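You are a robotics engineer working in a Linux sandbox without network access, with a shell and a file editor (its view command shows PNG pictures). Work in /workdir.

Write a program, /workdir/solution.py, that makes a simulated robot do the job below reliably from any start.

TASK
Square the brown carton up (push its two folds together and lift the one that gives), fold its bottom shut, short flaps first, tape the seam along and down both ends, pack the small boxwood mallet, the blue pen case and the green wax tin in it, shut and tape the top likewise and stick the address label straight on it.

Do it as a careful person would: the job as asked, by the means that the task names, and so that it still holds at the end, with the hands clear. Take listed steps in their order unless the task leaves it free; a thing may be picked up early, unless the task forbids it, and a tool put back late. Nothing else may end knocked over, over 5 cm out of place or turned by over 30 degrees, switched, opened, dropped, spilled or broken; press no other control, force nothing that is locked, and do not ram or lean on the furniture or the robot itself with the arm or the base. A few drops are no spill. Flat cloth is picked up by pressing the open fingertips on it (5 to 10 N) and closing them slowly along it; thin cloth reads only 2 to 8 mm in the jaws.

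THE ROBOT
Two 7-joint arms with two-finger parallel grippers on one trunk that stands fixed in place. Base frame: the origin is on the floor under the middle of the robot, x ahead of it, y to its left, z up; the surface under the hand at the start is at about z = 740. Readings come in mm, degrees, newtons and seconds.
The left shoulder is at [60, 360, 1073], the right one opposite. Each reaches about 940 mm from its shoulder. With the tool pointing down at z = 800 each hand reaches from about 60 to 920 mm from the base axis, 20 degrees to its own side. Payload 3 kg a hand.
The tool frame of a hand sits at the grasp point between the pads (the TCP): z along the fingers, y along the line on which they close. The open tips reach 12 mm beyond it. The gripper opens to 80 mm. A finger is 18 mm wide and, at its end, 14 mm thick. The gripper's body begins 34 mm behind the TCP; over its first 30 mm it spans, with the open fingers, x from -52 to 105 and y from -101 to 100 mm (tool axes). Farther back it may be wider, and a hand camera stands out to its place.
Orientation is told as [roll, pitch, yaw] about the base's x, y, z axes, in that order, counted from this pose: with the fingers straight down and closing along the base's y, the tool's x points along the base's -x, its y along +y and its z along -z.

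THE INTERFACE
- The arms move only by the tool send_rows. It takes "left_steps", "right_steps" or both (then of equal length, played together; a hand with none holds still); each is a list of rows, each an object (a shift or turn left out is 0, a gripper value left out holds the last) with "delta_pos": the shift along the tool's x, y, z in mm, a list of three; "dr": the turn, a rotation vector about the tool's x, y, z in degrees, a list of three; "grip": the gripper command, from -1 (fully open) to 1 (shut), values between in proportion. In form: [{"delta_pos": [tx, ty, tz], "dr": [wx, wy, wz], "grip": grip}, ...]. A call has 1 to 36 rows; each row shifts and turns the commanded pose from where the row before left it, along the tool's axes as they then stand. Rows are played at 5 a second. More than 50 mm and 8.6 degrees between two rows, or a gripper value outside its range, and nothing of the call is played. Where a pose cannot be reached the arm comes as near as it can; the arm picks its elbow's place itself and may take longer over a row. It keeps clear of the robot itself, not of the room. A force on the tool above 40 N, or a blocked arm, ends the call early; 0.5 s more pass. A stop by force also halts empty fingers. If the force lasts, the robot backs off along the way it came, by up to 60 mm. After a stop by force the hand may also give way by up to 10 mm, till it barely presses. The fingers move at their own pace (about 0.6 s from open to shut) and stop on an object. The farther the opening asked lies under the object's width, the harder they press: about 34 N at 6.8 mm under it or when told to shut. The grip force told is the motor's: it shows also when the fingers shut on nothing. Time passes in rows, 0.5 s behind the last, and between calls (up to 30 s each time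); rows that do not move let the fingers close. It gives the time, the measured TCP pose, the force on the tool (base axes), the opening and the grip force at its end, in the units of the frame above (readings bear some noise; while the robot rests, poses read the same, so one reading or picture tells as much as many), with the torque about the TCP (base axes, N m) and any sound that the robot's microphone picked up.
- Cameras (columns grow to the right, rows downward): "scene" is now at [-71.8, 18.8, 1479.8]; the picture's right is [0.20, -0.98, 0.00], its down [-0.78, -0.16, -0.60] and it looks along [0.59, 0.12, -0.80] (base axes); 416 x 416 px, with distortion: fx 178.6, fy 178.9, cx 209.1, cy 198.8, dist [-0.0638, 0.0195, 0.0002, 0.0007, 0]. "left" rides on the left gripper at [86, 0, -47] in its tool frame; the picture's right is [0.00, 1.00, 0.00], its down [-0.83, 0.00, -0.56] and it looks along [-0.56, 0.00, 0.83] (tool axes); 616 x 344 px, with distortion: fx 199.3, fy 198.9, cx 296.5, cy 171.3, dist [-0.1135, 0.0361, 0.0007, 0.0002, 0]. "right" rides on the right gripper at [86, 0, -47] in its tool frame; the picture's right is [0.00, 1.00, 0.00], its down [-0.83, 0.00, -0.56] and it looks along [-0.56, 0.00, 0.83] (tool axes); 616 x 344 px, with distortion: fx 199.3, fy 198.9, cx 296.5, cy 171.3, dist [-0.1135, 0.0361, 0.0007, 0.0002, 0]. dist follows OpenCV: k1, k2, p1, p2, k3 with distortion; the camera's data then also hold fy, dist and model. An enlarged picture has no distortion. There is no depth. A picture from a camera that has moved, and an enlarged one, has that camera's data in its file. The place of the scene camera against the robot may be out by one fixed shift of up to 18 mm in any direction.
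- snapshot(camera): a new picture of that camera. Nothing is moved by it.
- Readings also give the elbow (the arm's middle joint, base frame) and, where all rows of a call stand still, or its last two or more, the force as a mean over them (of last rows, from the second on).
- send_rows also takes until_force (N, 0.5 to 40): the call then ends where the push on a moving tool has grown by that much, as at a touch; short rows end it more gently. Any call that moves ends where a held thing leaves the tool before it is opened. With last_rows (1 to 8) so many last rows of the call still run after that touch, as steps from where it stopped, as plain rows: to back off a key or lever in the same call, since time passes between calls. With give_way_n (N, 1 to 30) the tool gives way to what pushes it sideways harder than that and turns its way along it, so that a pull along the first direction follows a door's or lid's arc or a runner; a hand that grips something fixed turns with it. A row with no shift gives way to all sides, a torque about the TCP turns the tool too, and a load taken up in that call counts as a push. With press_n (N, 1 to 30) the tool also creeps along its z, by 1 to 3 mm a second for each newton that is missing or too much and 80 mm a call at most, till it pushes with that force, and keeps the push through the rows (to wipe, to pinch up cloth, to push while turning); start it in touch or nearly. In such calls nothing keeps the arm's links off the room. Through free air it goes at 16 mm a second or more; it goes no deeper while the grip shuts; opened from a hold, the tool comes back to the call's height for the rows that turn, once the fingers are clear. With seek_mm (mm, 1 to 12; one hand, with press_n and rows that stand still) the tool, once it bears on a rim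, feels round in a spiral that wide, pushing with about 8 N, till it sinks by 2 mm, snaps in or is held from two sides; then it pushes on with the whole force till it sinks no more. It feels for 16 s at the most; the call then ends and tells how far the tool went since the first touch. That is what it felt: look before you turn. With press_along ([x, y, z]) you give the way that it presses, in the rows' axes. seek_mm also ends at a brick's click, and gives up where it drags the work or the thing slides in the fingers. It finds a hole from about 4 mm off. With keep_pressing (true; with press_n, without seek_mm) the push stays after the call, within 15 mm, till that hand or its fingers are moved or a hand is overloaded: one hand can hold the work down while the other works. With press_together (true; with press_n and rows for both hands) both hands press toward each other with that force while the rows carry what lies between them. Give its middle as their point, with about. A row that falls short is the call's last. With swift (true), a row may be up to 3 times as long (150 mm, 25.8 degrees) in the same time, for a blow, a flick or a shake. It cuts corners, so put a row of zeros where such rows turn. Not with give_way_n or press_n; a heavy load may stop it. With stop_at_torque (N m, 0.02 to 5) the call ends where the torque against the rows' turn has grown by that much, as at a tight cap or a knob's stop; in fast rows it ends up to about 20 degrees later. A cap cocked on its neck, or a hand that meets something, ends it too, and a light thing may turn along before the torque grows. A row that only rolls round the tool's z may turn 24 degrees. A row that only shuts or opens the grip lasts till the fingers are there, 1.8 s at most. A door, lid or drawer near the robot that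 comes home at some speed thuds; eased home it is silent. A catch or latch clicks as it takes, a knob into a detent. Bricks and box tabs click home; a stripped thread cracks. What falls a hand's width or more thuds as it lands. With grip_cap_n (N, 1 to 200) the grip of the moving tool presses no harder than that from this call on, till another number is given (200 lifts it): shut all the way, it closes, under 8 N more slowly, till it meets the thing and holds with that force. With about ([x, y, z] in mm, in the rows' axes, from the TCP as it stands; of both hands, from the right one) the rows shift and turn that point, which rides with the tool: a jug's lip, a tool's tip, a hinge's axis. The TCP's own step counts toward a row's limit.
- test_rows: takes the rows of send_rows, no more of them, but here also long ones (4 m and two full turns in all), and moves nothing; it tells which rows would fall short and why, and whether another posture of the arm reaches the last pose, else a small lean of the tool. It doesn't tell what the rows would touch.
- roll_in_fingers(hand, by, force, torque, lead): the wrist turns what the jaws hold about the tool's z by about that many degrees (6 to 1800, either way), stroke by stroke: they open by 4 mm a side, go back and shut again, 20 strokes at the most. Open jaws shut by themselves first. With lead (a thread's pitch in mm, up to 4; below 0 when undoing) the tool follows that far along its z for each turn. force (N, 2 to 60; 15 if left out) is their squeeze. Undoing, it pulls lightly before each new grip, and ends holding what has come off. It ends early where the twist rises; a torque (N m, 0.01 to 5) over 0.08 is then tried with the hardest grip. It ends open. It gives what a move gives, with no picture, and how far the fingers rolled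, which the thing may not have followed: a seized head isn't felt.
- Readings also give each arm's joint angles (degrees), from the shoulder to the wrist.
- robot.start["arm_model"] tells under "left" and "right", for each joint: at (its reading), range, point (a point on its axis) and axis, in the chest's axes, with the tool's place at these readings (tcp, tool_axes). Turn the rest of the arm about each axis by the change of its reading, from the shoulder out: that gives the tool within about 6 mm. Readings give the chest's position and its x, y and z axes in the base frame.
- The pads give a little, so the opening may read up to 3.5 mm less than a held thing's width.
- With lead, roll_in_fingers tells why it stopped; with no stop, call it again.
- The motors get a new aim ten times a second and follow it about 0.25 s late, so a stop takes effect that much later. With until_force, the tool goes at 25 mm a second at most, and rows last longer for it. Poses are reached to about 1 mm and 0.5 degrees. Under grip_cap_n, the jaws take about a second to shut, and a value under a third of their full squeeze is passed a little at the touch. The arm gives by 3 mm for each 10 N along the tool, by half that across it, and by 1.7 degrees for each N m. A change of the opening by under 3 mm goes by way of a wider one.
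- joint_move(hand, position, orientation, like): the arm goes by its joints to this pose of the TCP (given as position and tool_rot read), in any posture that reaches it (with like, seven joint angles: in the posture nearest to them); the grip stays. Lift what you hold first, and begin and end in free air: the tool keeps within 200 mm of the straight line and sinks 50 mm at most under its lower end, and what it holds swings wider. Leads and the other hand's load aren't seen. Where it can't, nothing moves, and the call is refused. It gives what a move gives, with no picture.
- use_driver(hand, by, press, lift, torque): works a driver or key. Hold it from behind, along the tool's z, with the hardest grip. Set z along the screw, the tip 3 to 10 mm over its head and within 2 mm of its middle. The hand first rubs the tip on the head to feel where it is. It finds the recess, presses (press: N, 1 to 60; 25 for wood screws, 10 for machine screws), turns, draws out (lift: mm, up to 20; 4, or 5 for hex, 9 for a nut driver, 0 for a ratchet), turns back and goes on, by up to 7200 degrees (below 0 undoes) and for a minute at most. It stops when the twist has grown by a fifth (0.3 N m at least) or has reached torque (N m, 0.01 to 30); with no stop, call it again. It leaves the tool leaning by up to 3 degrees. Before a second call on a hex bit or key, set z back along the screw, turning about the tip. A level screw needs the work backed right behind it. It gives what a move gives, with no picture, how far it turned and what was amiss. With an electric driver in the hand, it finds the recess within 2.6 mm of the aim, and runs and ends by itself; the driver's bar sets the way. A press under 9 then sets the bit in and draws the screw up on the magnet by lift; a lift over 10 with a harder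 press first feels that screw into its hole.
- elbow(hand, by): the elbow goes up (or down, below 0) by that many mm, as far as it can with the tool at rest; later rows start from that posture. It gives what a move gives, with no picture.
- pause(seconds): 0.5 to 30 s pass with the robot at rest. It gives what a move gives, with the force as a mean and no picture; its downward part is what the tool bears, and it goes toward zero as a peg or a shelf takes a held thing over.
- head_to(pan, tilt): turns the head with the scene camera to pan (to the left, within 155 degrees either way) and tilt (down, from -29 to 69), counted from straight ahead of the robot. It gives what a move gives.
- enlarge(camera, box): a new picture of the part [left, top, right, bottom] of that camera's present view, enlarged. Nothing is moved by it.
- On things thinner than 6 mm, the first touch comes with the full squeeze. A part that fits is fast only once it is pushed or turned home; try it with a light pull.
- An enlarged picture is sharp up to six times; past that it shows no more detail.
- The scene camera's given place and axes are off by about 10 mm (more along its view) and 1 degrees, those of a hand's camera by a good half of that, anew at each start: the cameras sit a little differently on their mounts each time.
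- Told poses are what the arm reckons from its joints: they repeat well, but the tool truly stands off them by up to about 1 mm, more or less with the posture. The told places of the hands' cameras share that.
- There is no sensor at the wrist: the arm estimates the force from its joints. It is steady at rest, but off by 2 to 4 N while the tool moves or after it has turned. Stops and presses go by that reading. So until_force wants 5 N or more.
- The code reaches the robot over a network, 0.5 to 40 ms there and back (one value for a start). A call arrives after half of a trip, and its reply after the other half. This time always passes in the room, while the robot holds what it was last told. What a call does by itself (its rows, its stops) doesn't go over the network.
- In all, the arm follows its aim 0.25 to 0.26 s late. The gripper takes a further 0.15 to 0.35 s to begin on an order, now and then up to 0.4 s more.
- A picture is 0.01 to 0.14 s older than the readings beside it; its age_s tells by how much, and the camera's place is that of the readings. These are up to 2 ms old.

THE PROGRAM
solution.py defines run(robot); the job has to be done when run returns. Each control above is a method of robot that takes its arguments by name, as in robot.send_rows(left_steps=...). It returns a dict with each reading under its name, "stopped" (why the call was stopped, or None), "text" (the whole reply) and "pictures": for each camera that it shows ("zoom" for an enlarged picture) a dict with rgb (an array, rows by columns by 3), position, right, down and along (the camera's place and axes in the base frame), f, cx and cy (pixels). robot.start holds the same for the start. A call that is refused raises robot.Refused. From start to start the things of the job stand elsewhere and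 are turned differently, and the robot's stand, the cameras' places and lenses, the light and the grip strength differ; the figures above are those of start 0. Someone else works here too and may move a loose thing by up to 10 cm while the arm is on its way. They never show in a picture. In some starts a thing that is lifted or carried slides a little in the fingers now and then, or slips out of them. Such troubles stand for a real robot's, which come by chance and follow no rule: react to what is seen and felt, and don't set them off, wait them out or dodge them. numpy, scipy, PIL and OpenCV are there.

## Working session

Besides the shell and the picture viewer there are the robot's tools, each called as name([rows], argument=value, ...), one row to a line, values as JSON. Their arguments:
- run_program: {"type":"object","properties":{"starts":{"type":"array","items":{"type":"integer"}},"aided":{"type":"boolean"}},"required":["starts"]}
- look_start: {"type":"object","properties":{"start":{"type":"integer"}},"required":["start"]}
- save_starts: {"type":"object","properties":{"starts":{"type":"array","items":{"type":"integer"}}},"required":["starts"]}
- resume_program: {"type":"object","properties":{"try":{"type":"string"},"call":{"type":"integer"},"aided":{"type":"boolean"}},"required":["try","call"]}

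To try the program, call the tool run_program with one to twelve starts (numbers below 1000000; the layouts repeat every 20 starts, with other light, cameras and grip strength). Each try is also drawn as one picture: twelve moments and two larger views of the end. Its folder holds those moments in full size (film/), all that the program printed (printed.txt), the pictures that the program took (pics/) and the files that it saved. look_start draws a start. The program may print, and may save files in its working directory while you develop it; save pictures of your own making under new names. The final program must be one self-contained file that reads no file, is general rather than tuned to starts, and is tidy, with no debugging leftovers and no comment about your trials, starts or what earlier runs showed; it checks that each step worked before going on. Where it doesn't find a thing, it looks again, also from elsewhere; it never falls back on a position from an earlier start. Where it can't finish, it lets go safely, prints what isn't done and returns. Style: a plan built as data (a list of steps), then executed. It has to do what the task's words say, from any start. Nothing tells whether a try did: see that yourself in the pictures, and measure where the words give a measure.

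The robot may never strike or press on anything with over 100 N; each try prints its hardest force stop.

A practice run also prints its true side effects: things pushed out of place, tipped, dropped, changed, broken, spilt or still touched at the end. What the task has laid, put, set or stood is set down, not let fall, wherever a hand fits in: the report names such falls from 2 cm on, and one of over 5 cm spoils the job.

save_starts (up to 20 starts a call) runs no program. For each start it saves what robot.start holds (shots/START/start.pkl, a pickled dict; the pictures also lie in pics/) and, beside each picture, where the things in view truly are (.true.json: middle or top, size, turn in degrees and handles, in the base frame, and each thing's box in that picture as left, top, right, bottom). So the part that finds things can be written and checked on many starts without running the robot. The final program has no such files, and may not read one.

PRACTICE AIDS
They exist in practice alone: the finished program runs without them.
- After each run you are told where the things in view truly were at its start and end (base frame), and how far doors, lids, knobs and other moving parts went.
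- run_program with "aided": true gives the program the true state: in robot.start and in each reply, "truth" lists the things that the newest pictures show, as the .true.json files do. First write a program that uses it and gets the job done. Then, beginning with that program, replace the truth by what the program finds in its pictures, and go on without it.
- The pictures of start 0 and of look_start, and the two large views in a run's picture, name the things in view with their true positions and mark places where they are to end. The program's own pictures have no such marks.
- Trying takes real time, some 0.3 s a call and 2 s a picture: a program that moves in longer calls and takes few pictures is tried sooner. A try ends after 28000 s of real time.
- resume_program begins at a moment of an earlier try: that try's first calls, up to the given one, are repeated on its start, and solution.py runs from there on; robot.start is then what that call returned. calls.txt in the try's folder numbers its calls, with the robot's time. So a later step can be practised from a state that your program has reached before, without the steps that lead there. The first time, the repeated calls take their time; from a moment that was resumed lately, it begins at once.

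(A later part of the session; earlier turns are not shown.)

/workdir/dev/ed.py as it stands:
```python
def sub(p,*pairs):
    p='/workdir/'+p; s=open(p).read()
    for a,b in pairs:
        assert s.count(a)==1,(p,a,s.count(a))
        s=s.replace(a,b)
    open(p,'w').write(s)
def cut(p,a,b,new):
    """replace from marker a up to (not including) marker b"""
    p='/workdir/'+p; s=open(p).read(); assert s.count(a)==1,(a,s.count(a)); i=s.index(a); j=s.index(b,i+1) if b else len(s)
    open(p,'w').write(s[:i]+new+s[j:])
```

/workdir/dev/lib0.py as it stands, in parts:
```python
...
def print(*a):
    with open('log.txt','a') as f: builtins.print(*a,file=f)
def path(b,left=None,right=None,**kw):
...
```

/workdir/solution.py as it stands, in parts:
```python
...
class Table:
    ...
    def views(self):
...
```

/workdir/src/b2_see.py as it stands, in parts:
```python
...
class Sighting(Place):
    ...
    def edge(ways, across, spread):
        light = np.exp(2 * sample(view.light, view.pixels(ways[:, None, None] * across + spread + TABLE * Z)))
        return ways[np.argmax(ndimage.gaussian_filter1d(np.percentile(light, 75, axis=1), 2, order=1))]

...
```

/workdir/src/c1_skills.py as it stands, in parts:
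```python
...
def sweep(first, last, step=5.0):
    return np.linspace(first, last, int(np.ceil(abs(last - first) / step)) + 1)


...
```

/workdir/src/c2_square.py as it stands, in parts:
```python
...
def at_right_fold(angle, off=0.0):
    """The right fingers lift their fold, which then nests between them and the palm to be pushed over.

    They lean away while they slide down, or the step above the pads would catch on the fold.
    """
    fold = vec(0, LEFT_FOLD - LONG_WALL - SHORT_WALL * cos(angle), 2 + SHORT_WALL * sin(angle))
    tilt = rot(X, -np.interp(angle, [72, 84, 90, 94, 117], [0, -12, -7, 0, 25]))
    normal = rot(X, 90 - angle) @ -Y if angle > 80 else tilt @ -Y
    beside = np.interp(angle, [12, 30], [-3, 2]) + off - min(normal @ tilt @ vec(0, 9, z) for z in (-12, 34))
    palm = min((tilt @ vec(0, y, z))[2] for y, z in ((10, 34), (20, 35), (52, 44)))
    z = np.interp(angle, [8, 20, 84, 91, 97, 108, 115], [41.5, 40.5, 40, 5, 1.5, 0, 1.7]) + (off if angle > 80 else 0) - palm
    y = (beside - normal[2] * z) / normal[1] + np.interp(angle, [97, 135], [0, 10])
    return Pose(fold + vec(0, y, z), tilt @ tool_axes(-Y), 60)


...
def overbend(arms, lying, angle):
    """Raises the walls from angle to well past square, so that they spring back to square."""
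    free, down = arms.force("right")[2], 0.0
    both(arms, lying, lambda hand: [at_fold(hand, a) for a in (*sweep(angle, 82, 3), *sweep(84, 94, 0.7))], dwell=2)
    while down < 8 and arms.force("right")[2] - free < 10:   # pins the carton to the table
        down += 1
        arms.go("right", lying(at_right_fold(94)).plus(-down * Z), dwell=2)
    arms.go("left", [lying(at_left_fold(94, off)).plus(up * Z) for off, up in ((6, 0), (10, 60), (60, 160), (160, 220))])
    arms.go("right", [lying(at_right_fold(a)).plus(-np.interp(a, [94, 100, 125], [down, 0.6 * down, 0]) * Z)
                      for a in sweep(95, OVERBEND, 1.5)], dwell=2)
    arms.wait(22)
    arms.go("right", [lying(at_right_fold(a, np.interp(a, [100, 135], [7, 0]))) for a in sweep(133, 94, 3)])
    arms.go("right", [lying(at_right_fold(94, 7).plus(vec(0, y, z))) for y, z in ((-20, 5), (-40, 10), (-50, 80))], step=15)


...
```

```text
truly, at the start (base frame, mm): brown carton middle [533.0, -31.0, 742.0], turned -25.0 degrees; small boxwood mallet middle [385.0, 246.0, 765.0], turned 5.0 degrees; brown carton inside top [514.0, -72.0, 828.0], turned -25.0 degrees; blue pen case middle [628.0, 242.0, 752.0], turned -80.0 degrees; green wax tin middle [520.0, 198.0, 752.0], turned -81.0 degrees; address label middle [738.0, 172.0, 815.0], turned -108.0 degrees; brown carton left bottom flap middle [463.0, -98.0, 749.0], turned to 0.0 degrees (shut 90.0, open 0.0); brown carton left wall middle [501.0, -16.0, 749.0], turned to 2.0 degrees (shut 90.0, open 0.0); brown carton front bottom flap middle [493.0, -116.0, 742.0], turned to 0.0 degrees (shut 90.0, open 0.0); brown carton left top flap middle [539.0, 65.0, 749.0], turned to 0.0 degrees (shut 90.0, open 0.0); brown carton front top flap middle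 [573.0, 54.0, 742.0], turned to 0.0 degrees (shut 90.0, open 0.0); brown carton back bottom flap middle [647.0, -188.0, 752.0], turned to 0.0 degrees (shut 90.0, open 0.0); brown carton back wall middle [687.0, -103.0, 752.0], turned to 178.0 degrees (shut 90.0, open 0.0); brown carton back top flap middle [727.0, -18.0, 752.0], turned to 0.0 degrees (shut 90.0, open 0.0); blue tape gun middle [611.0, -395.0, 769.0], turned 7.0 degrees; label feeder middle [763.0, 164.0, 777.0], turned -108.0 degrees
truly, at the end (base frame, mm): brown carton middle [531.0, 75.0, 876.0], turned -173.0 degrees; small boxwood mallet middle [399.0, 262.0, 765.0], turned -5.0 degrees; brown carton inside top [542.0, -11.0, 921.0], turned -173.0 degrees; blue pen case middle [641.0, 284.0, 752.0], turned -80.0 degrees; green wax tin middle [539.0, 238.0, 752.0], turned -81.0 degrees; address label middle [738.0, 172.0, 815.0], turned -108.0 degrees; brown carton back bottom flap middle [548.0, -64.0, 955.0], turned to 50.3 degrees (shut 90.0, open 0.0); brown carton front bottom flap middle [535.0, 42.0, 955.0], turned to 50.2 degrees (shut 90.0, open 0.0); brown carton back wall middle [552.0, -97.0, 876.0], turned to 90.1 degrees (shut 90.0, open 0.0); brown carton right bottom flap middle [463.0, -21.0, 925.0], turned to 87.4 degrees (shut 90.0, open 0.0); brown carton right wall middle [421.0, -27.0, 876.0], turned to 89.9 degrees (shut 90.0, open 0.0); brown carton back top flap middle [552.0, -96.0, 783.0], turned to 1.4 degrees (shut 90.0, open 0.0); brown carton left bottom flap middle [620.0, -1.0, 925.0], turned to 87.4 degrees (shut 90.0, open 0.0); brown carton front top flap middle [531.0, 74.0, 783.0], turned to 0.9 degrees (shut 90.0, open 0.0)
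truly, parts that move: brown carton left bottom flap turns from 90 (shut) to 0 (open) degrees: 0 at the start, 0 to 106.3 on the way, 87.4 at the end; brown carton left wall turns from 90 (shut) to 0 (open) degrees: 2 at the start, 2 to 135 on the way, 89.9 at the end; brown carton front bottom flap turns from 90 (shut) to 0 (open) degrees: 0 at the start, -49.8 to 90.3 on the way, 50.2 at the end; brown carton left top flap turns from 90 (shut) to 0 (open) degrees: 0 at the start, 0 to 1.3 on the way, 1.3 at the end; brown carton front top flap turns from 90 (shut) to 0 (open) degrees: 0 at the start, 0 to 1.9 on the way, 0.9 at the end; brown carton back bottom flap turns from 90 (shut) to 0 (open) degrees: 0 at the start, -49.7 to 90.3 on the way, 50.3 at the end; brown carton back wall turns from 90 (shut) to 0 (open) degrees: 178 at the start, 45 to 178 on the way, 90.1 at the end; brown carton back top flap turns from 90 (shut) to 0 (open) degrees: 0 at the start, -0.2 to 2 on the way, 1.4 at the end
Trouble in 'square the carton up': stopped in row 23 (right hand): the force on the tool passed its limit at 50 N (the readings are from after the stop); the commanded pose is now the measured one
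Trouble in 'tape the bottom': stopped in row 1 (right hand): the held thing left the tool; the commanded pose is now the measured one
Trouble in 'tape the bottom': the right hand fell 117 mm short
Trouble in 'tape the bottom': the right hand fell 118 mm short
Trouble in 'tape the bottom': the right hand fell 120 mm short
Trouble in 'tape the bottom': the right hand fell 112 mm short
Trouble in 'tape the bottom': the gun is nowhere to be seen
Not done: tape the bottom; turn the carton upright; spread the long top flaps; pack the pen case; pack the tin; pack the mallet; fold the short top flaps; fold the long top flaps; tape the top; stick the label on

start 47: the program ran to its end; ended at 1036 s after 555 calls; force stops 0; side effects: none; picture: runs/091_start47/film.png
truly, at the start (base frame, mm): brown carton middle [377.0, 20.0, 742.0], turned -73.0 degrees; small boxwood mallet middle [348.0, 286.0, 765.0], turned 3.0 degrees; brown carton inside top [335.0, 7.0, 828.0], turned -73.0 degrees; blue pen case middle [566.0, 340.0, 752.0], turned -82.0 degrees; green wax tin middle [541.0, 202.0, 752.0], turned 66.0 degrees; address label middle [682.0, 224.0, 815.0], turned -101.0 degrees; brown carton back wall middle [426.0, -142.0, 752.0], turned to 178.0 degrees (shut 90.0, open 0.0); brown carton left wall middle [367.0, 54.0, 749.0], turned to 2.0 degrees (shut 90.0, open 0.0); brown carton back top flap middle [516.0, -115.0, 752.0], turned to 0.0 degrees (shut 90.0, open 0.0); brown carton front top flap middle [467.0, 48.0, 742.0], turned to 0.0 degrees (shut 90.0, open 0.0); brown carton left top flap middle [453.0, 80.0, 749.0], turned to 0.0 degrees (shut 90.0, open 0.0); brown carton back bottom flap middle [337.0, -169.0, 752.0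], turned to 0.0 degrees (shut 90.0, open 0.0); brown carton front bottom flap middle [287.0, -7.0, 742.0], turned to 0.0 degrees (shut 90.0, open 0.0); brown carton left bottom flap middle [281.0, 28.0, 749.0], turned to 0.0 degrees (shut 90.0, open 0.0); blue tape gun middle [512.0, -326.0, 769.0], turned 17.0 degrees; label feeder middle [707.0, 219.0, 777.0], turned -101.0 degrees
truly, at the end (base frame, mm): brown carton middle [492.0, 122.0, 792.0], turned 9.0 degrees; small boxwood mallet middle [486.0, 76.0, 778.0], turned -83.0 degrees; brown carton inside top [505.0, 36.0, 748.0], turned 9.0 degrees; blue pen case middle [519.0, 44.0, 755.0], turned 98.0 degrees; green wax tin middle [522.0, 23.0, 779.0], turned 64.0 degrees; address label middle [497.0, 77.0, 845.0], turned -81.0 degrees; blue tape gun middle [512.0, -332.0, 769.0], turned 11.0 degrees; brown carton front top flap middle [498.0, 79.0, 843.0], turned to 90.2 degrees (shut 90.0, open 0.0); brown carton left top flap middle [427.0, 24.0, 839.0], turned to 89.9 degrees (shut 90.0, open 0.0); brown carton right top flap middle [583.0, 48.0, 839.0], turned to 89.9 degrees (shut 90.0, open 0.0); brown carton back top flap middle [511.0, -7.0, 843.0], turned to 89.7 degrees (shut 90.0, open 0.0)
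truly, parts that move: brown carton back wall turns from 90 (shut) to 0 (open) degrees: 178 at the start, 45 to 178 on the way, 90.2 at the end; brown carton left wall turns from 90 (shut) to 0 (open) degrees: 2 at the start, 2 to 135 on the way, 89.8 at the end; brown carton back top flap turns from 90 (shut) to 0 (open) degrees: 0 at the start, -50.6 to 90.3 on the way, 89.7 at the end; brown carton front top flap turns from 90 (shut) to 0 (open) degrees: 0 at the start, -55.3 to 90.3 on the way, 90.2 at the end; brown carton left top flap turns from 90 (shut) to 0 (open) degrees: 0 at the start, 0 to 106.2 on the way, 89.9 at the end; brown carton back bottom flap turns from 90 (shut) to 0 (open) degrees: 0 at the start, -50 to 90.3 on the way, 90 at the end; brown carton front bottom flap turns from 90 (shut) to 0 (open) degrees: 0 at the start, -49.6 to 90.3 on the way, 90 at the end; brown carton left bottom flap turns from 90 (shut) to 0 (open) degrees: 0 at the start, 0 to 107 on the way, 89.7 at the end

start 57: the program ran to its end; ended at 295 s after 168 calls; force stops 7, the hardest at 53 N; side effects: none; picture: runs/091_start57/film.png
truly, at the start (base frame, mm): brown carton middle [373.0, -42.0, 742.0], turned -76.0 degrees; small boxwood mallet middle [275.0, 289.0, 765.0], turned -2.0 degrees; brown carton inside top [330.0, -53.0, 828.0], turned -76.0 degrees; blue pen case middle [525.0, 211.0, 752.0], turned -97.0 degrees; green wax tin middle [372.0, 253.0, 752.0], turned 128.0 degrees; address label middle [624.0, 163.0, 815.0], turned -113.0 degrees; brown carton left wall middle [365.0, -8.0, 749.0], turned to 2.0 degrees (shut 90.0, open 0.0); brown carton left top flap middle [452.0, 13.0, 749.0], turned to 0.0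 degrees (shut 90.0, open 0.0); brown carton front top flap middle [464.0, -20.0, 742.0], turned to 0.0 degrees (shut 90.0, open 0.0); brown carton left bottom flap middle [277.0, -29.0, 749.0], turned to 0.0 degrees (shut 90.0, open 0.0); brown carton front bottom flap middle [282.0, -65.0, 742.0], turned to 0.0 degrees (shut 90.0, open 0.0); brown carton back wall middle [414.0, -207.0, 752.0], turned to 178.0 degrees (shut 90.0, open 0.0); brown carton back top flap middle [505.0, -185.0, 752.0], turned to 0.0 degrees (shut 90.0, open 0.0); brown carton back bottom flap middle [323.0, -230.0, 752.0], turned to 0.0 degrees (shut 90.0, open 0.0); label feeder middle [648.0, 153.0, 777.0], turned -113.0 degrees
truly, at the end (base frame, mm): brown carton middle [404.0, 143.0, 742.0], turned -90.0 degrees; small boxwood mallet middle [270.0, 359.0, 765.0], turned 1.0 degrees; brown carton inside top [359.0, 143.0, 828.0], turned -90.0 degrees; blue pen case middle [530.0, 339.0, 752.0], turned -95.0 degrees; green wax tin middle [342.0, 292.0, 752.0], turned 131.0 degrees; address label middle [624.0, 163.0, 815.0], turned -113.0 degrees; brown carton left wall middle [404.0, 199.0, 799.0], turned to 38.9 degrees (shut 90.0, open 0.0); blue tape gun middle [477.0, -395.0, 769.0], turned 19.0 degrees; brown carton left top flap middle [494.0, 198.0, 798.0], turned to 0.4 degrees (shut 90.0, open 0.0); brown carton left bottom flap middle [314.0, 198.0, 797.0], turned to 2.0 degrees (shut 90.0, open 0.0); brown carton back wall middle [404.0, 11.0, 852.0], turned to 141.1 degrees (shut 90.0, open 0.0); brown carton front top flap middle [498.0, 143.0, 742.0], turned to 0.1 degrees (shut 90.0, open 0.0); brown carton back top flap middle [498.0, 11.0, 852.0], turned to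 0.0 degrees (shut 90.0, open 0.0); brown carton front bottom flap middle [310.0, 143.0, 742.0], turned to -0.0 degrees (shut 90.0, open 0.0); brown carton back bottom flap middle [310.0, 11.0, 852.0], turned to 0.0 degrees (shut 90.0, open 0.0); brown carton right wall middle [404.0, -44.0, 796.0], turned to 38.9 degrees (shut 90.0, open 0.0)
truly, parts that move: brown carton left wall turns from 90 (shut) to 0 (open) degrees: 2 at the start, 2 to 96.8 on the way, 38.9 at the end; brown carton left top flap turns from 90 (shut) to 0 (open) degrees: 0 at the start, 0 to 0.4 on the way, 0.4 at the end; brown carton front top flap turns from 90 (shut) to 0 (open) degrees: 0 at the start, 0 to 0.2 on the way, 0.1 at the end; brown carton left bottom flap turns from 90 (shut) to 0 (open) degrees: 0 at the start, 0 to 2.2 on the way, 2 at the end; brown carton front bottom flap turns from 90 (shut) to 0 (open) degrees: 0 at the start, 0 to 0.1 on the way, -0 at the end; brown carton back wall turns from 90 (shut) to 0 (open) degrees: 178 at the start, 83.2 to 178 on the way, 141.1 at the end; brown carton back top flap turns from 90 (shut) to 0 (open) degrees: 0 at the start, 0 to 0 on the way, 0 at the end; brown carton back bottom flap turns from 90 (shut) to 0 (open) degrees: 0 at the start, 0 to 0 on the way, 0 at the end
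Trouble in 'square the carton up': the carton does not stay square
Trouble in 'square the carton up': stopped in row 2 (left hand): the force on the tool passed its limit at 40 N (the readings are from after the stop); the commanded pose is now the measured one
Trouble in 'square the carton up': stopped in row 3 (left hand): the force on the tool passed its limit at 53 N (the readings are from after the stop); the commanded pose is now the measured one
Trouble in 'square the carton up': stopped in row 3 (left hand): the force on the tool passed its limit at 50 N (the readings are from after the stop); the commanded pose is now the measured one
Trouble in 'square the carton up': stopped in row 8 (left hand): the force on the tool passed its limit at 40 N (the readings are from after the stop); the commanded pose is now the measured one
Trouble in 'square the carton up': stopped in row 8 (left hand): the force on the tool passed its limit at 40 N (the readings are from after the stop); the commanded pose is now the measured one
Not done: square the carton up; stand the carton on its top; spread the long bottom flaps; fold the short bottom flaps; fold the long bottom flaps; tape the bottom; turn the carton upright; spread the long top flaps; pack the pen case; pack the tin; pack the mallet; fold the short top flaps; fold the long top flaps; tape the top; stick the label on
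```

```bash
cd /workdir; cp -r src dev/bak_9; for d in runs/091_start*; do echo "== $d"; cut -c1-150 $d/printed.txt | head -8; grep "crash" $d/log.txt | cut -c1-200; grep "  held" $d/log.txt | cut -c8- | tr '\n' ' '; echo; done
```

```text
== runs/091_start42
Trouble in 'tape the bottom': the tape does not run along the whole seam and down the end
Trouble in 'pack the pen case': stopped in row 6 (left hand): the force on the tool passed its limit at 41 N (the readings are from after the stop); t
yellow 0.69 green 0.63 navy 0.81 navy 0.80 green 0.51 green 0.49 yellow 0.66 yellow 0.67 
== runs/091_start43
Trouble in 'tape the bottom': stopped in row 27 (right hand): the held thing left the tool; the commanded pose is now the measured one
Trouble in 'tape the bottom': stopped in row 6 (right hand): the force on the tool passed its limit at 45 N (the readings are from after the stop); th
Trouble in 'tape the bottom': stopped in row 2 (right hand): the force on the tool passed its limit at 42 N (the readings are from after the stop); th
Trouble in 'tape the bottom': stopped in row 2 (right hand): the force on the tool passed its limit at 41 N (the readings are from after the stop); th
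Trouble in 'tape the bottom': stopped in row 2 (right hand): the force on the tool passed its limit at 44 N (the readings are from after the stop); th
Trouble in 'turn the carton upright': stopped in row 3 (right hand): the force on the tool passed its limit at 41 N (the readings are from after the s
Trouble in 'turn the carton upright': stopped in row 2 (right hand): the force on the tool passed its limit at 42 N (the readings are from after the s
Trouble in 'turn the carton upright': stopped in row 2 (right hand): the force on the tool passed its limit at 42 N (the readings are from after the s
green 0.45 navy 0.69 
== runs/091_start46
Trouble in 'square the carton up': stopped in row 23 (right hand): the force on the tool passed its limit at 50 N (the readings are from after the sto
Trouble in 'tape the bottom': stopped in row 1 (right hand): the held thing left the tool; the commanded pose is now the measured one
Trouble in 'tape the bottom': the right hand fell 117 mm short
Trouble in 'tape the bottom': the right hand fell 118 mm short
Trouble in 'tape the bottom': the right hand fell 120 mm short
Trouble in 'tape the bottom': the right hand fell 112 mm short
Trouble in 'tape the bottom': the gun is nowhere to be seen
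Not done: tape the bottom; turn the carton upright; spread the long top flaps; pack the pen case; pack the tin; pack the mallet; fold the short top fl
green 0.73 navy 0.74 yellow 0.69 
== runs/091_start47
yellow 0.46 green 0.56 navy 0.70 navy 0.78 green 0.25 green 0.49 yellow 0.63 yellow 0.45 
== runs/091_start48
Trouble in 'tape the bottom': the gun has slid in the fingers
Trouble in 'tape the bottom': the gun has slid in the fingers
Trouble in 'tape the top': the gun has slid in the fingers
Trouble in 'tape the top': the gun has slid in the fingers
Trouble in 'tape the top': the gun has slid in the fingers
Trouble in 'tape the top': the gun has slid in the fingers
Trouble in 'tape the top': the gun has slid in the fingers
yellow 0.71 navy 0.81 navy 0.77 green 0.63 green 0.65 yellow 0.73 yellow 0.71 
== runs/091_start49
green 0.60 navy 0.74 navy 0.67 green 0.53 green 0.58 yellow 0.73 yellow 0.63 
== runs/091_start51
Trouble in 'make room': the left fingers hold 0 mm instead of 40
yellow 0.70 green 0.52 navy 0.79 navy 0.78 green 0.60 green 0.70 yellow 0.67 yellow 0.67 
== runs/091_start53
Trouble in 'tape the bottom': the tape does not run along the whole seam and down the end
green 0.50 navy 0.71 navy 0.73 green 0.35 green 0.42 yellow 0.73 yellow 0.66 
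== runs/091_start54
yellow 0.65 green 0.69 navy 0.86 navy 0.74 navy 0.79 green 0.55 green 0.58 yellow 0.73 yellow 0.69 
== runs/091_start56
Trouble in 'tape the top': stopped in row 8 (right hand): the held thing left the tool; the commanded pose is now the measured one
green 0.58 navy 0.82 navy 0.85 green 0.47 green 0.45 yellow 0.72 yellow 0.54 
== runs/091_start57
Trouble in 'square the carton up': the carton does not stay square
Trouble in 'square the carton up': stopped in row 2 (left hand): the force on the tool passed its limit at 40 N (the readings are from after the stop)
Trouble in 'square the carton up': stopped in row 3 (left hand): the force on the tool passed its limit at 53 N (the readings are from after the stop)
Trouble in 'square the carton up': stopped in row 3 (left hand): the force on the tool passed its limit at 50 N (the readings are from after the stop)
Trouble in 'square the carton up': stopped in row 8 (left hand): the force on the tool passed its limit at 40 N (the readings are from after the stop)
Trouble in 'square the carton up': stopped in row 8 (left hand): the force on the tool passed its limit at 40 N (the readings are from after the stop)
Not done: square the carton up; stand the carton on its top; spread the long bottom flaps; fold the short bottom flaps; fold the long bottom flaps; ta

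== runs/091_start58
navy 0.82 navy 0.82 navy 0.82 green 0.49 green 0.51 yellow 0.76 yellow 0.77 
```

```bash
cd /workdir; sed -n '/== square/,/== stand/p' runs/091_start57/log.txt | grep -v " hover \| swing \| feel\|let_go" | sed 's/ \(lb\|lt\|fb\|ft\|bb\|bt\|rb\|rt\):-\?[0-9]*//g; s/ g60//g' | cut -c1-150 | grep -A24 -m1 "overbend"; for s in 091_start46 086_start26; do echo $s; grep "overbend" runs/$s/log.txt | sed 's/ \(lb\|lt\|fb\|ft\|bb\|bt\|rb\|rt\):-\?[0-9]*//g; s/ g60//g' | cut -c1-130 | head -7; done
```

```text
80 overbend t124 l[409,90,786] F[3,3,2] r[409,-217,882] F[1,-8,3] C[408,-95,744]y-90t1 lw:94 
81 overbend t125 r[409,-217,881] F[1,-8,4] C[407,-95,743]y-90t1 
82 overbend t126 r[409,-217,880] F[1,-8,4] C[407,-95,743]y-90t0 lw:95 
83 overbend t127 r[409,-217,879] F[1,-8,4] C[407,-95,742]y-90t0 
84 overbend t128 r[410,-217,879] F[1,-8,6] C[408,-96,742]y-90t0 
85 overbend t130 r[410,-217,879] F[0,-8,6] 
86 overbend t131 r[409,-217,878] F[1,-8,8] 
87 overbend t132 r[409,-217,878] F[0,-7,11] 
88 overbend t133 lF[3,5,2] r[409,-217,878] F[0,-9,14] 
89 overbend t135 l[409,213,987] F[2,-6,1] rF[1,0,11] C[408,-95,742]y-90t0 lw:96 
91 overbend t137 l[410,247,1007] F[3,-4,3] C[408,-94,742]y-90t0 lw:96 
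92 overbend t144 lF[2,-5,3] r[409,-120,848] F[2,-3,6] C[404,143,742]y-90t0 lw:42 
93 overbend t166 lF[3,-5,2] 
94 overbend t170 r[410,-222,889] F[2,0,4] lw:39 
95 overbend t172 r[409,-272,968] F[2,1,4] 
  tube (403,59,0) 40 0.95
FAIL square the carton up Failed('the carton does not stay square') ['square_up:1838']
  review pen case (530,339,85) [-2.0,69.2,2.5] 0.97
  review tin (371,292,-0) [-1.3,38.8,-0.8] 0.85
  review mallet (270,358,91) [-5.1,69.9,3.1] 0.99
  tube (403,59,0) 40 0.95
113 open_flat t196 l[404,287,821] F[2,-4,4] r[403,-127,898] F[3,0,4] 
115 open_flat t201 l[403,287,776] F[1,-4,6] r[402,-128,878] F[2,0,4] stopped in row 2 (left hand): the force on the tool passed its limit at 40 N (the
FAIL square the carton up Failed('stopped in row 2 (left hand): the force on the tool passed its limit at 40 N (the readings are from after the stop);
  tube (403,60,0) 40 0.95
091_start46
110 overbend t159 l[492,117,792] F[0,-1,0] r[494,-202,920] F[-2,-3,0] C[491,-34,742]y-90t0 lw:77 stopped in row 23 (right hand): t
FAIL square the carton up Failed('stopped in row 23 (right hand): the force on the tool passed its limit at 50 N (the readings are
126 overbend t194 l[490,129,787] F[0,3,-2] r[490,-178,881] F[-2,-7,-1] C[488,-57,743]y-90t0 lw:95 
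127 overbend t196 r[490,-178,880] F[-2,-7,-2] C[488,-57,742]y-90t0 
128 overbend t197 r[490,-178,879] F[-2,-7,0] lw:96 
129 overbend t198 r[490,-178,879] F[-2,-5,0] 
130 overbend t199 r[490,-178,879] F[-2,-6,2] 
086_start26
144 overbend t210 l[490,129,787] F[0,-1,0] r[492,-179,883] F[0,-2,-1] C[481,-53,742]y-92t0 
145 overbend t211 r[492,-179,882] F[0,-1,-1] 
146 overbend t212 r[492,-179,881] F[0,-1,-1] 
147 overbend t213 r[492,-179,880] F[0,-1,-2] 
148 overbend t214 r[492,-179,879] F[0,-1,-2] 
149 overbend t215 r[492,-179,878] F[0,-1,-2] 
150 overbend t216 r[492,-179,877] F[-1,-1,-3] 
```

```bash
cd /workdir && cat > dev/ob.py <<'E'
import json,sys,glob,numpy as np
for d in sorted(sum((glob.glob(f'runs/{a}') for a in sys.argv[1:]),[])):
    R=[json.loads(l) for l in open(d+'/replies.jsonl')]
    ns=[i for i,r in enumerate(R) if r['call']=='pause' and r['clock']-R[i-1]['clock']>21]
    def st(r):
        t={x['name']:x for x in r['truth']}; c=t.get('brown carton inside',{}).get('top',[0,0,0]); return c[1],t.get('brown carton left wall',t.get('brown carton right wall',{})).get('now',0)
    for n in ns:
        k=n-2
        while R[k]['right_position'][2]-R[k+1]['right_position'][2]<8 and k>n-4: k-=1
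        F=lambda i:np.round(R[i]['right_wrist_force'][1:]).astype(int).tolist()
        print(d[5:].replace('start',''),'z%.0f'%R[n-2]['right_position'][2],F(n-2),'lw%.0f'%st(R[n-2])[1],'->',F(n-1),F(n),'free',F(n+1),'lw%.0f'%st(R[n-1])[1],'slip %.0f %.0f'%(st(R[n-1])[0]-st(R[n-2])[0],st(R[n])[0]-st(R[n-1])[0]),'end%.0f'%st(R[n+6])[1])
E
python3 dev/ob.py '091_*' '086_*' | tr -d ' ' | sed 's/slip/ slip/' | paste - - ; python3 dev/ob.py '091_*' '086_*' '083_*' | grep -o "slip.*" | tr '\n' ';'
```

```text
086_20z880[-2,2]lw93->[-3,6][-2,5]free[-1,-1]lw135 slip41end94	086_21z879[1,5]lw94->[-1,9][1,8]free[3,1]lw135 slip101end94
086_23z882[-1,9]lw92->[-2,1][-3,2]free[0,-2]lw135 slip41end94	086_24z880[-1,4]lw94->[-2,4][-2,3]free[1,-1]lw135 slip51end94
086_25z882[-2,11]lw92->[-4,5][-3,5]free[-1,2]lw135 slip31end94	086_26z874[-2,-1]lw2->[-2,-3][-2,-2]free[-2,-2]lw2 slip00end0
086_26z882[-3,5]lw93->[-7,11][-6,7]free[-2,-2]lw135 slip13end94	086_27z881[0,10]lw93->[-2,4][-1,3]free[2,0]lw135 slip41end94
086_30z882[-2,12]lw92->[-5,9][-3,8]free[1,0]lw135 slip50end94	086_32z882[-5,6]lw92->[-7,4][-5,3]free[-4,-3]lw135 slip31end94
086_35z878[-1,14]lw96->[-2,6][-1,6]free[1,1]lw135 slip150end94	086_37z881[-2,7]lw93->[-4,8][-3,8]free[0,0]lw135 slip61end94
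086_39z879[-2,4]lw93->[-4,6][-2,5]free[1,0]lw135 slip41end94	091_42z880[1,0]lw93->[-3,4][-1,3]free[2,-2]lw135 slip41end94
091_43z881[-4,9]lw93->[-6,4][-5,3]free[-3,-1]lw135 slip60end94	091_46z879[-1,8]lw96->[-4,6][-3,5]free[0,-3]lw135 slip140end94
091_47z879[2,14]lw93->[1,10][1,9]free[5,2]lw135 slip41end94	091_48z879[1,10]lw93->[-3,12][-2,11]free[1,3]lw135 slip50end94
091_49z882[2,11]lw92->[-1,9][1,8]free[2,1]lw135 slip51end94	091_51z879[-5,4]lw93->[-5,4][-4,3]free[-2,-1]lw135 slip50end94
091_53z878[-7,8]lw96->[-8,6][-6,5]free[-3,1]lw135 slip130end94	091_54z882[-4,12]lw93->[-6,6][-4,7]free[-1,-2]lw135 slip51end94
091_56z882[-1,12]lw93->[-5,10][-5,8]free[1,1]lw135 slip51end94	091_57z874[0,4]lw96->[-3,6][-2,5]free[0,4]lw42 slip2370end39
091_58z881[-7,0]lw93->[-6,-1][-6,-2]free[-5,-7]lw135 slip41end94	
```

```bash
cd /workdir && cat > /tmp/a.py <<'E'
import sys; sys.path.insert(0,'dev')
from ed import sub
sub('src/c2_square.py',
("""    They lean away while they slide down, or the step above the pads would catch on the fold.
""","""    They lean away while they slide down, or the step above the pads would catch on the fold; then they lean in,
    so that the palm bears on the upper wall and not just on its edge.
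"""),
("[72, 84, 90, 94, 117], [0, -12, -7, 0, 25]","[72, 84, 88.5, 92, 94, 110], [0, -12, -13, 0, 20, 25]"),
("[8, 20, 84, 91, 97, 108, 115], [41.5, 40.5, 40, 5, 1.5, 0, 1.7]","[8, 20, 84, 91, 94, 105, 122], [41.5, 40.5, 40, 7, 4.5, 4.5, 1.7]"),
("sweep(84, 94, 0.7))], dwell=2)","sweep(84, 94, 0.7))], turn=4, dwell=2)"),
("np.interp(a, [94, 100, 125], [down, 0.6 * down, 0])","np.interp(a, [105, 122], [down, 0])"))
E
python3 /tmp/a.py; for s in 43 46; do sed -n '/== tape the b/,$p' runs/091_start$s/log.txt | grep "held thing\|roll \|return \|limit\|short" | grep -v ^FAIL | sed 's/ [a-z][a-z]:-\?[0-9]*//g' | cut -c1-125 | head -7; done; python3 -c "
import cv2,glob,numpy as np
ims=[cv2.imread(sorted(glob.glob(f'runs/091_start{s}/film/*.png'))[-1]) for s in (43,46)]; print(ims[0].shape)
cv2.imwrite('view/g.png',np.hstack([cv2.resize(i,(640,int(640*i.shape[0]/i.shape[1]))) for i in ims]))"
```

```text
266 tape_seam t559 r[522,-330,1062] F[0,-1,1] g0 C[551,77,876]y177t90 heard: thud / stopped in row 27 (right hand): the held 
  roll [378,-128,795] 0.0184
  return drag_gun (378,-128,0) (420,-340,0)
278 feel t575 r[382,-131,842] F[1,-2,0] g43 stopped in row 6 (right hand): the force on the tool passed its limit at 45 N (th
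  roll [391,-127,795] 0.0208
  return drag_gun (391,-127,0) (420,-340,0)
289 feel t591 r[394,-131,840] F[1,0,1] g43 stopped in row 2 (right hand): the force on the tool passed its limit at 42 N (the
242 tape_seam t454 l[474,-21,946] F[-4,4,11] g62 r[699,2,1060] F[2,3,3] g0 C[536,75,876]y-173t90 stopped in row 1 (right hand
  roll [961,147,795] 0.0001
  roll [836,92,795] 0.0001
  roll [409,-675,795] 0.0000
  roll [836,98,795] 0.0044
  return drag_gun (836,98,0) (680,-340,0)
  roll [961,147,795] 0.0001
(400, 640, 3)
```

View /workdir/view/g.png

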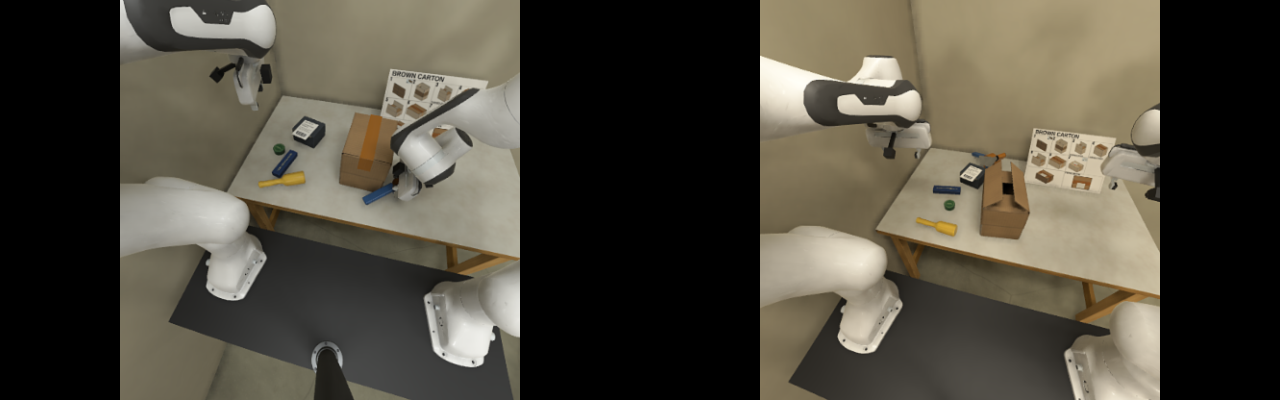

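```bash
cd /workdir && cat > dev/ld.py <<'E'
import pickle,numpy as np,cv2,sys,json,glob
exec(open('/workdir/solution.py').read())
def load(p):
    o=[]
    with open(p,'rb') as f:
        while True:
            try:o.append(pickle.load(f))
            except EOFError: return o
E
cat > /tmp/a.py <<'E'
exec(open('dev/ld.py').read())
ims=[]
for s in(43,46):
    V=[v for v in load(f'runs/091_start{s}/views.pkl') if v['fn'][0]=='find_stray_gun']; ims.append(cv2.resize(V[0]['picture']['rgb'],(480,480))); print(V[0]['truth'].get('blue tape gun'))
H=[h for h in load('runs/091_start46/hand.pkl') if h['n']>242 and 'blue tape gun' in h['truth']]; print(H and H[0]['truth']['blue tape gun'])
cv2.imwrite('view/g.png',np.hstack(ims)[...,::-1])
E
python3 /tmp/a.py; grep -n "def plan_return" -A42 src/f_room.py; sed -n '/== tape the b/,$p' runs/091_start46/log.txt | grep -B6 -m1 "held thing" | sed 's/ [a-z][a-z]:-\?[0-9]*//g' | cut -c1-125
```

```text
{'name': 'blue tape gun', 'centre': [399.0, -152.0, 789.0], 'size': [307.0, 125.0, 58.0], 'yaw': -44.0, 'tilt': 90, 'foot_top_z': [676.0, 903.0], 'handles': [[332.0, -87.0, 772.0]]}
None
[]
132:def plan_return(arms, roll, gun, things, home):
133-    """The next move on the stray gun's way home, as a skill and its arguments; gun is None if only its roll is made out."""
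134-    def turnable(pose):
135-        return abs(wrap(heading(-pose.R[:, 0]) - 35)) < 125
136-
137-    def handy(pose):
138-        return turnable(pose) and arms.model["right"].span(pose) > 305
139-
140-    spots = [Place(x, y) for x in range(420, 740, 20) for y in range(-440, -190, 20) if x > things["table"].x + 130]
141-    needed = rings(Z, roll.p, (70, 70), (70, 140))
142-    if gun:
143-        overturned = gun.look is OVERTURNED_GUN
144-        grip = TAIL_GRIP if overturned else GUN_GRIP
145-        grip = grip if turnable(gun(grip)) else Pose(grip.p, rot(Z, 180) @ grip.R)
146-        hand = hand_points(gun(grip).with_gap(52))
147-        if handy(gun(grip)) and clearance(hand, things) > 8:
148-            laying = Pose(grip.p * (1, -1, 1), rot(Z, 180) @ grip.R) if overturned else grip
149-            goals = [home] + [spot.moved(yaw=yaw) for spot in spots for yaw in range(-90, 91, 15)]
150-            goal = cheapest([goal for goal in goals if handy(goal(laying))], lambda goal: apart(goal, home),
151-                            lambda goal: np.vstack([outline("gun", goal), hand_points(goal(laying).with_gap(40))]), things)
152-            return turn_gun_over if overturned else carry_gun, gun, grip, goal, laying
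153-        spots = [spot for spot in spots if handy(gun(grip).plus(spot.p - roll.p - 15 * X))]
154-        needed = np.vstack([needed, hand])
155-    return drag_gun, roll, cheapest(spots, lambda spot: apart(spot, Place(roll.x, -340)) / 3,
156-                                    lambda spot: needed + spot.p - roll.p, things)
234 take_gun t442 lF[-3,4,18] r[591,-416,774] F[0,0,2] g22 IN[-28,17,5] 
235 grasp t443 lF[-3,4,18] r[591,-416,774] F[0,1,1] g22 
237 tape_seam t444 lF[-3,4,18] r[591,-416,793] F[-1,-1,-5] g22 
238 tape_seam t452 lF[-4,4,18] r[708,-54,1064] F[0,1,-2] g22 
239 tape_seam t453 lF[-3,4,18] r[700,2,1060] F[1,3,3] g0 heard: thud
  handle [-125,-84,-70]
242 tape_seam t454 l[474,-21,946] F[-4,4,11] g62 r[699,2,1060] F[2,3,3] g0 C[536,75,876]y-173t90 stopped in row 1 (right hand
```

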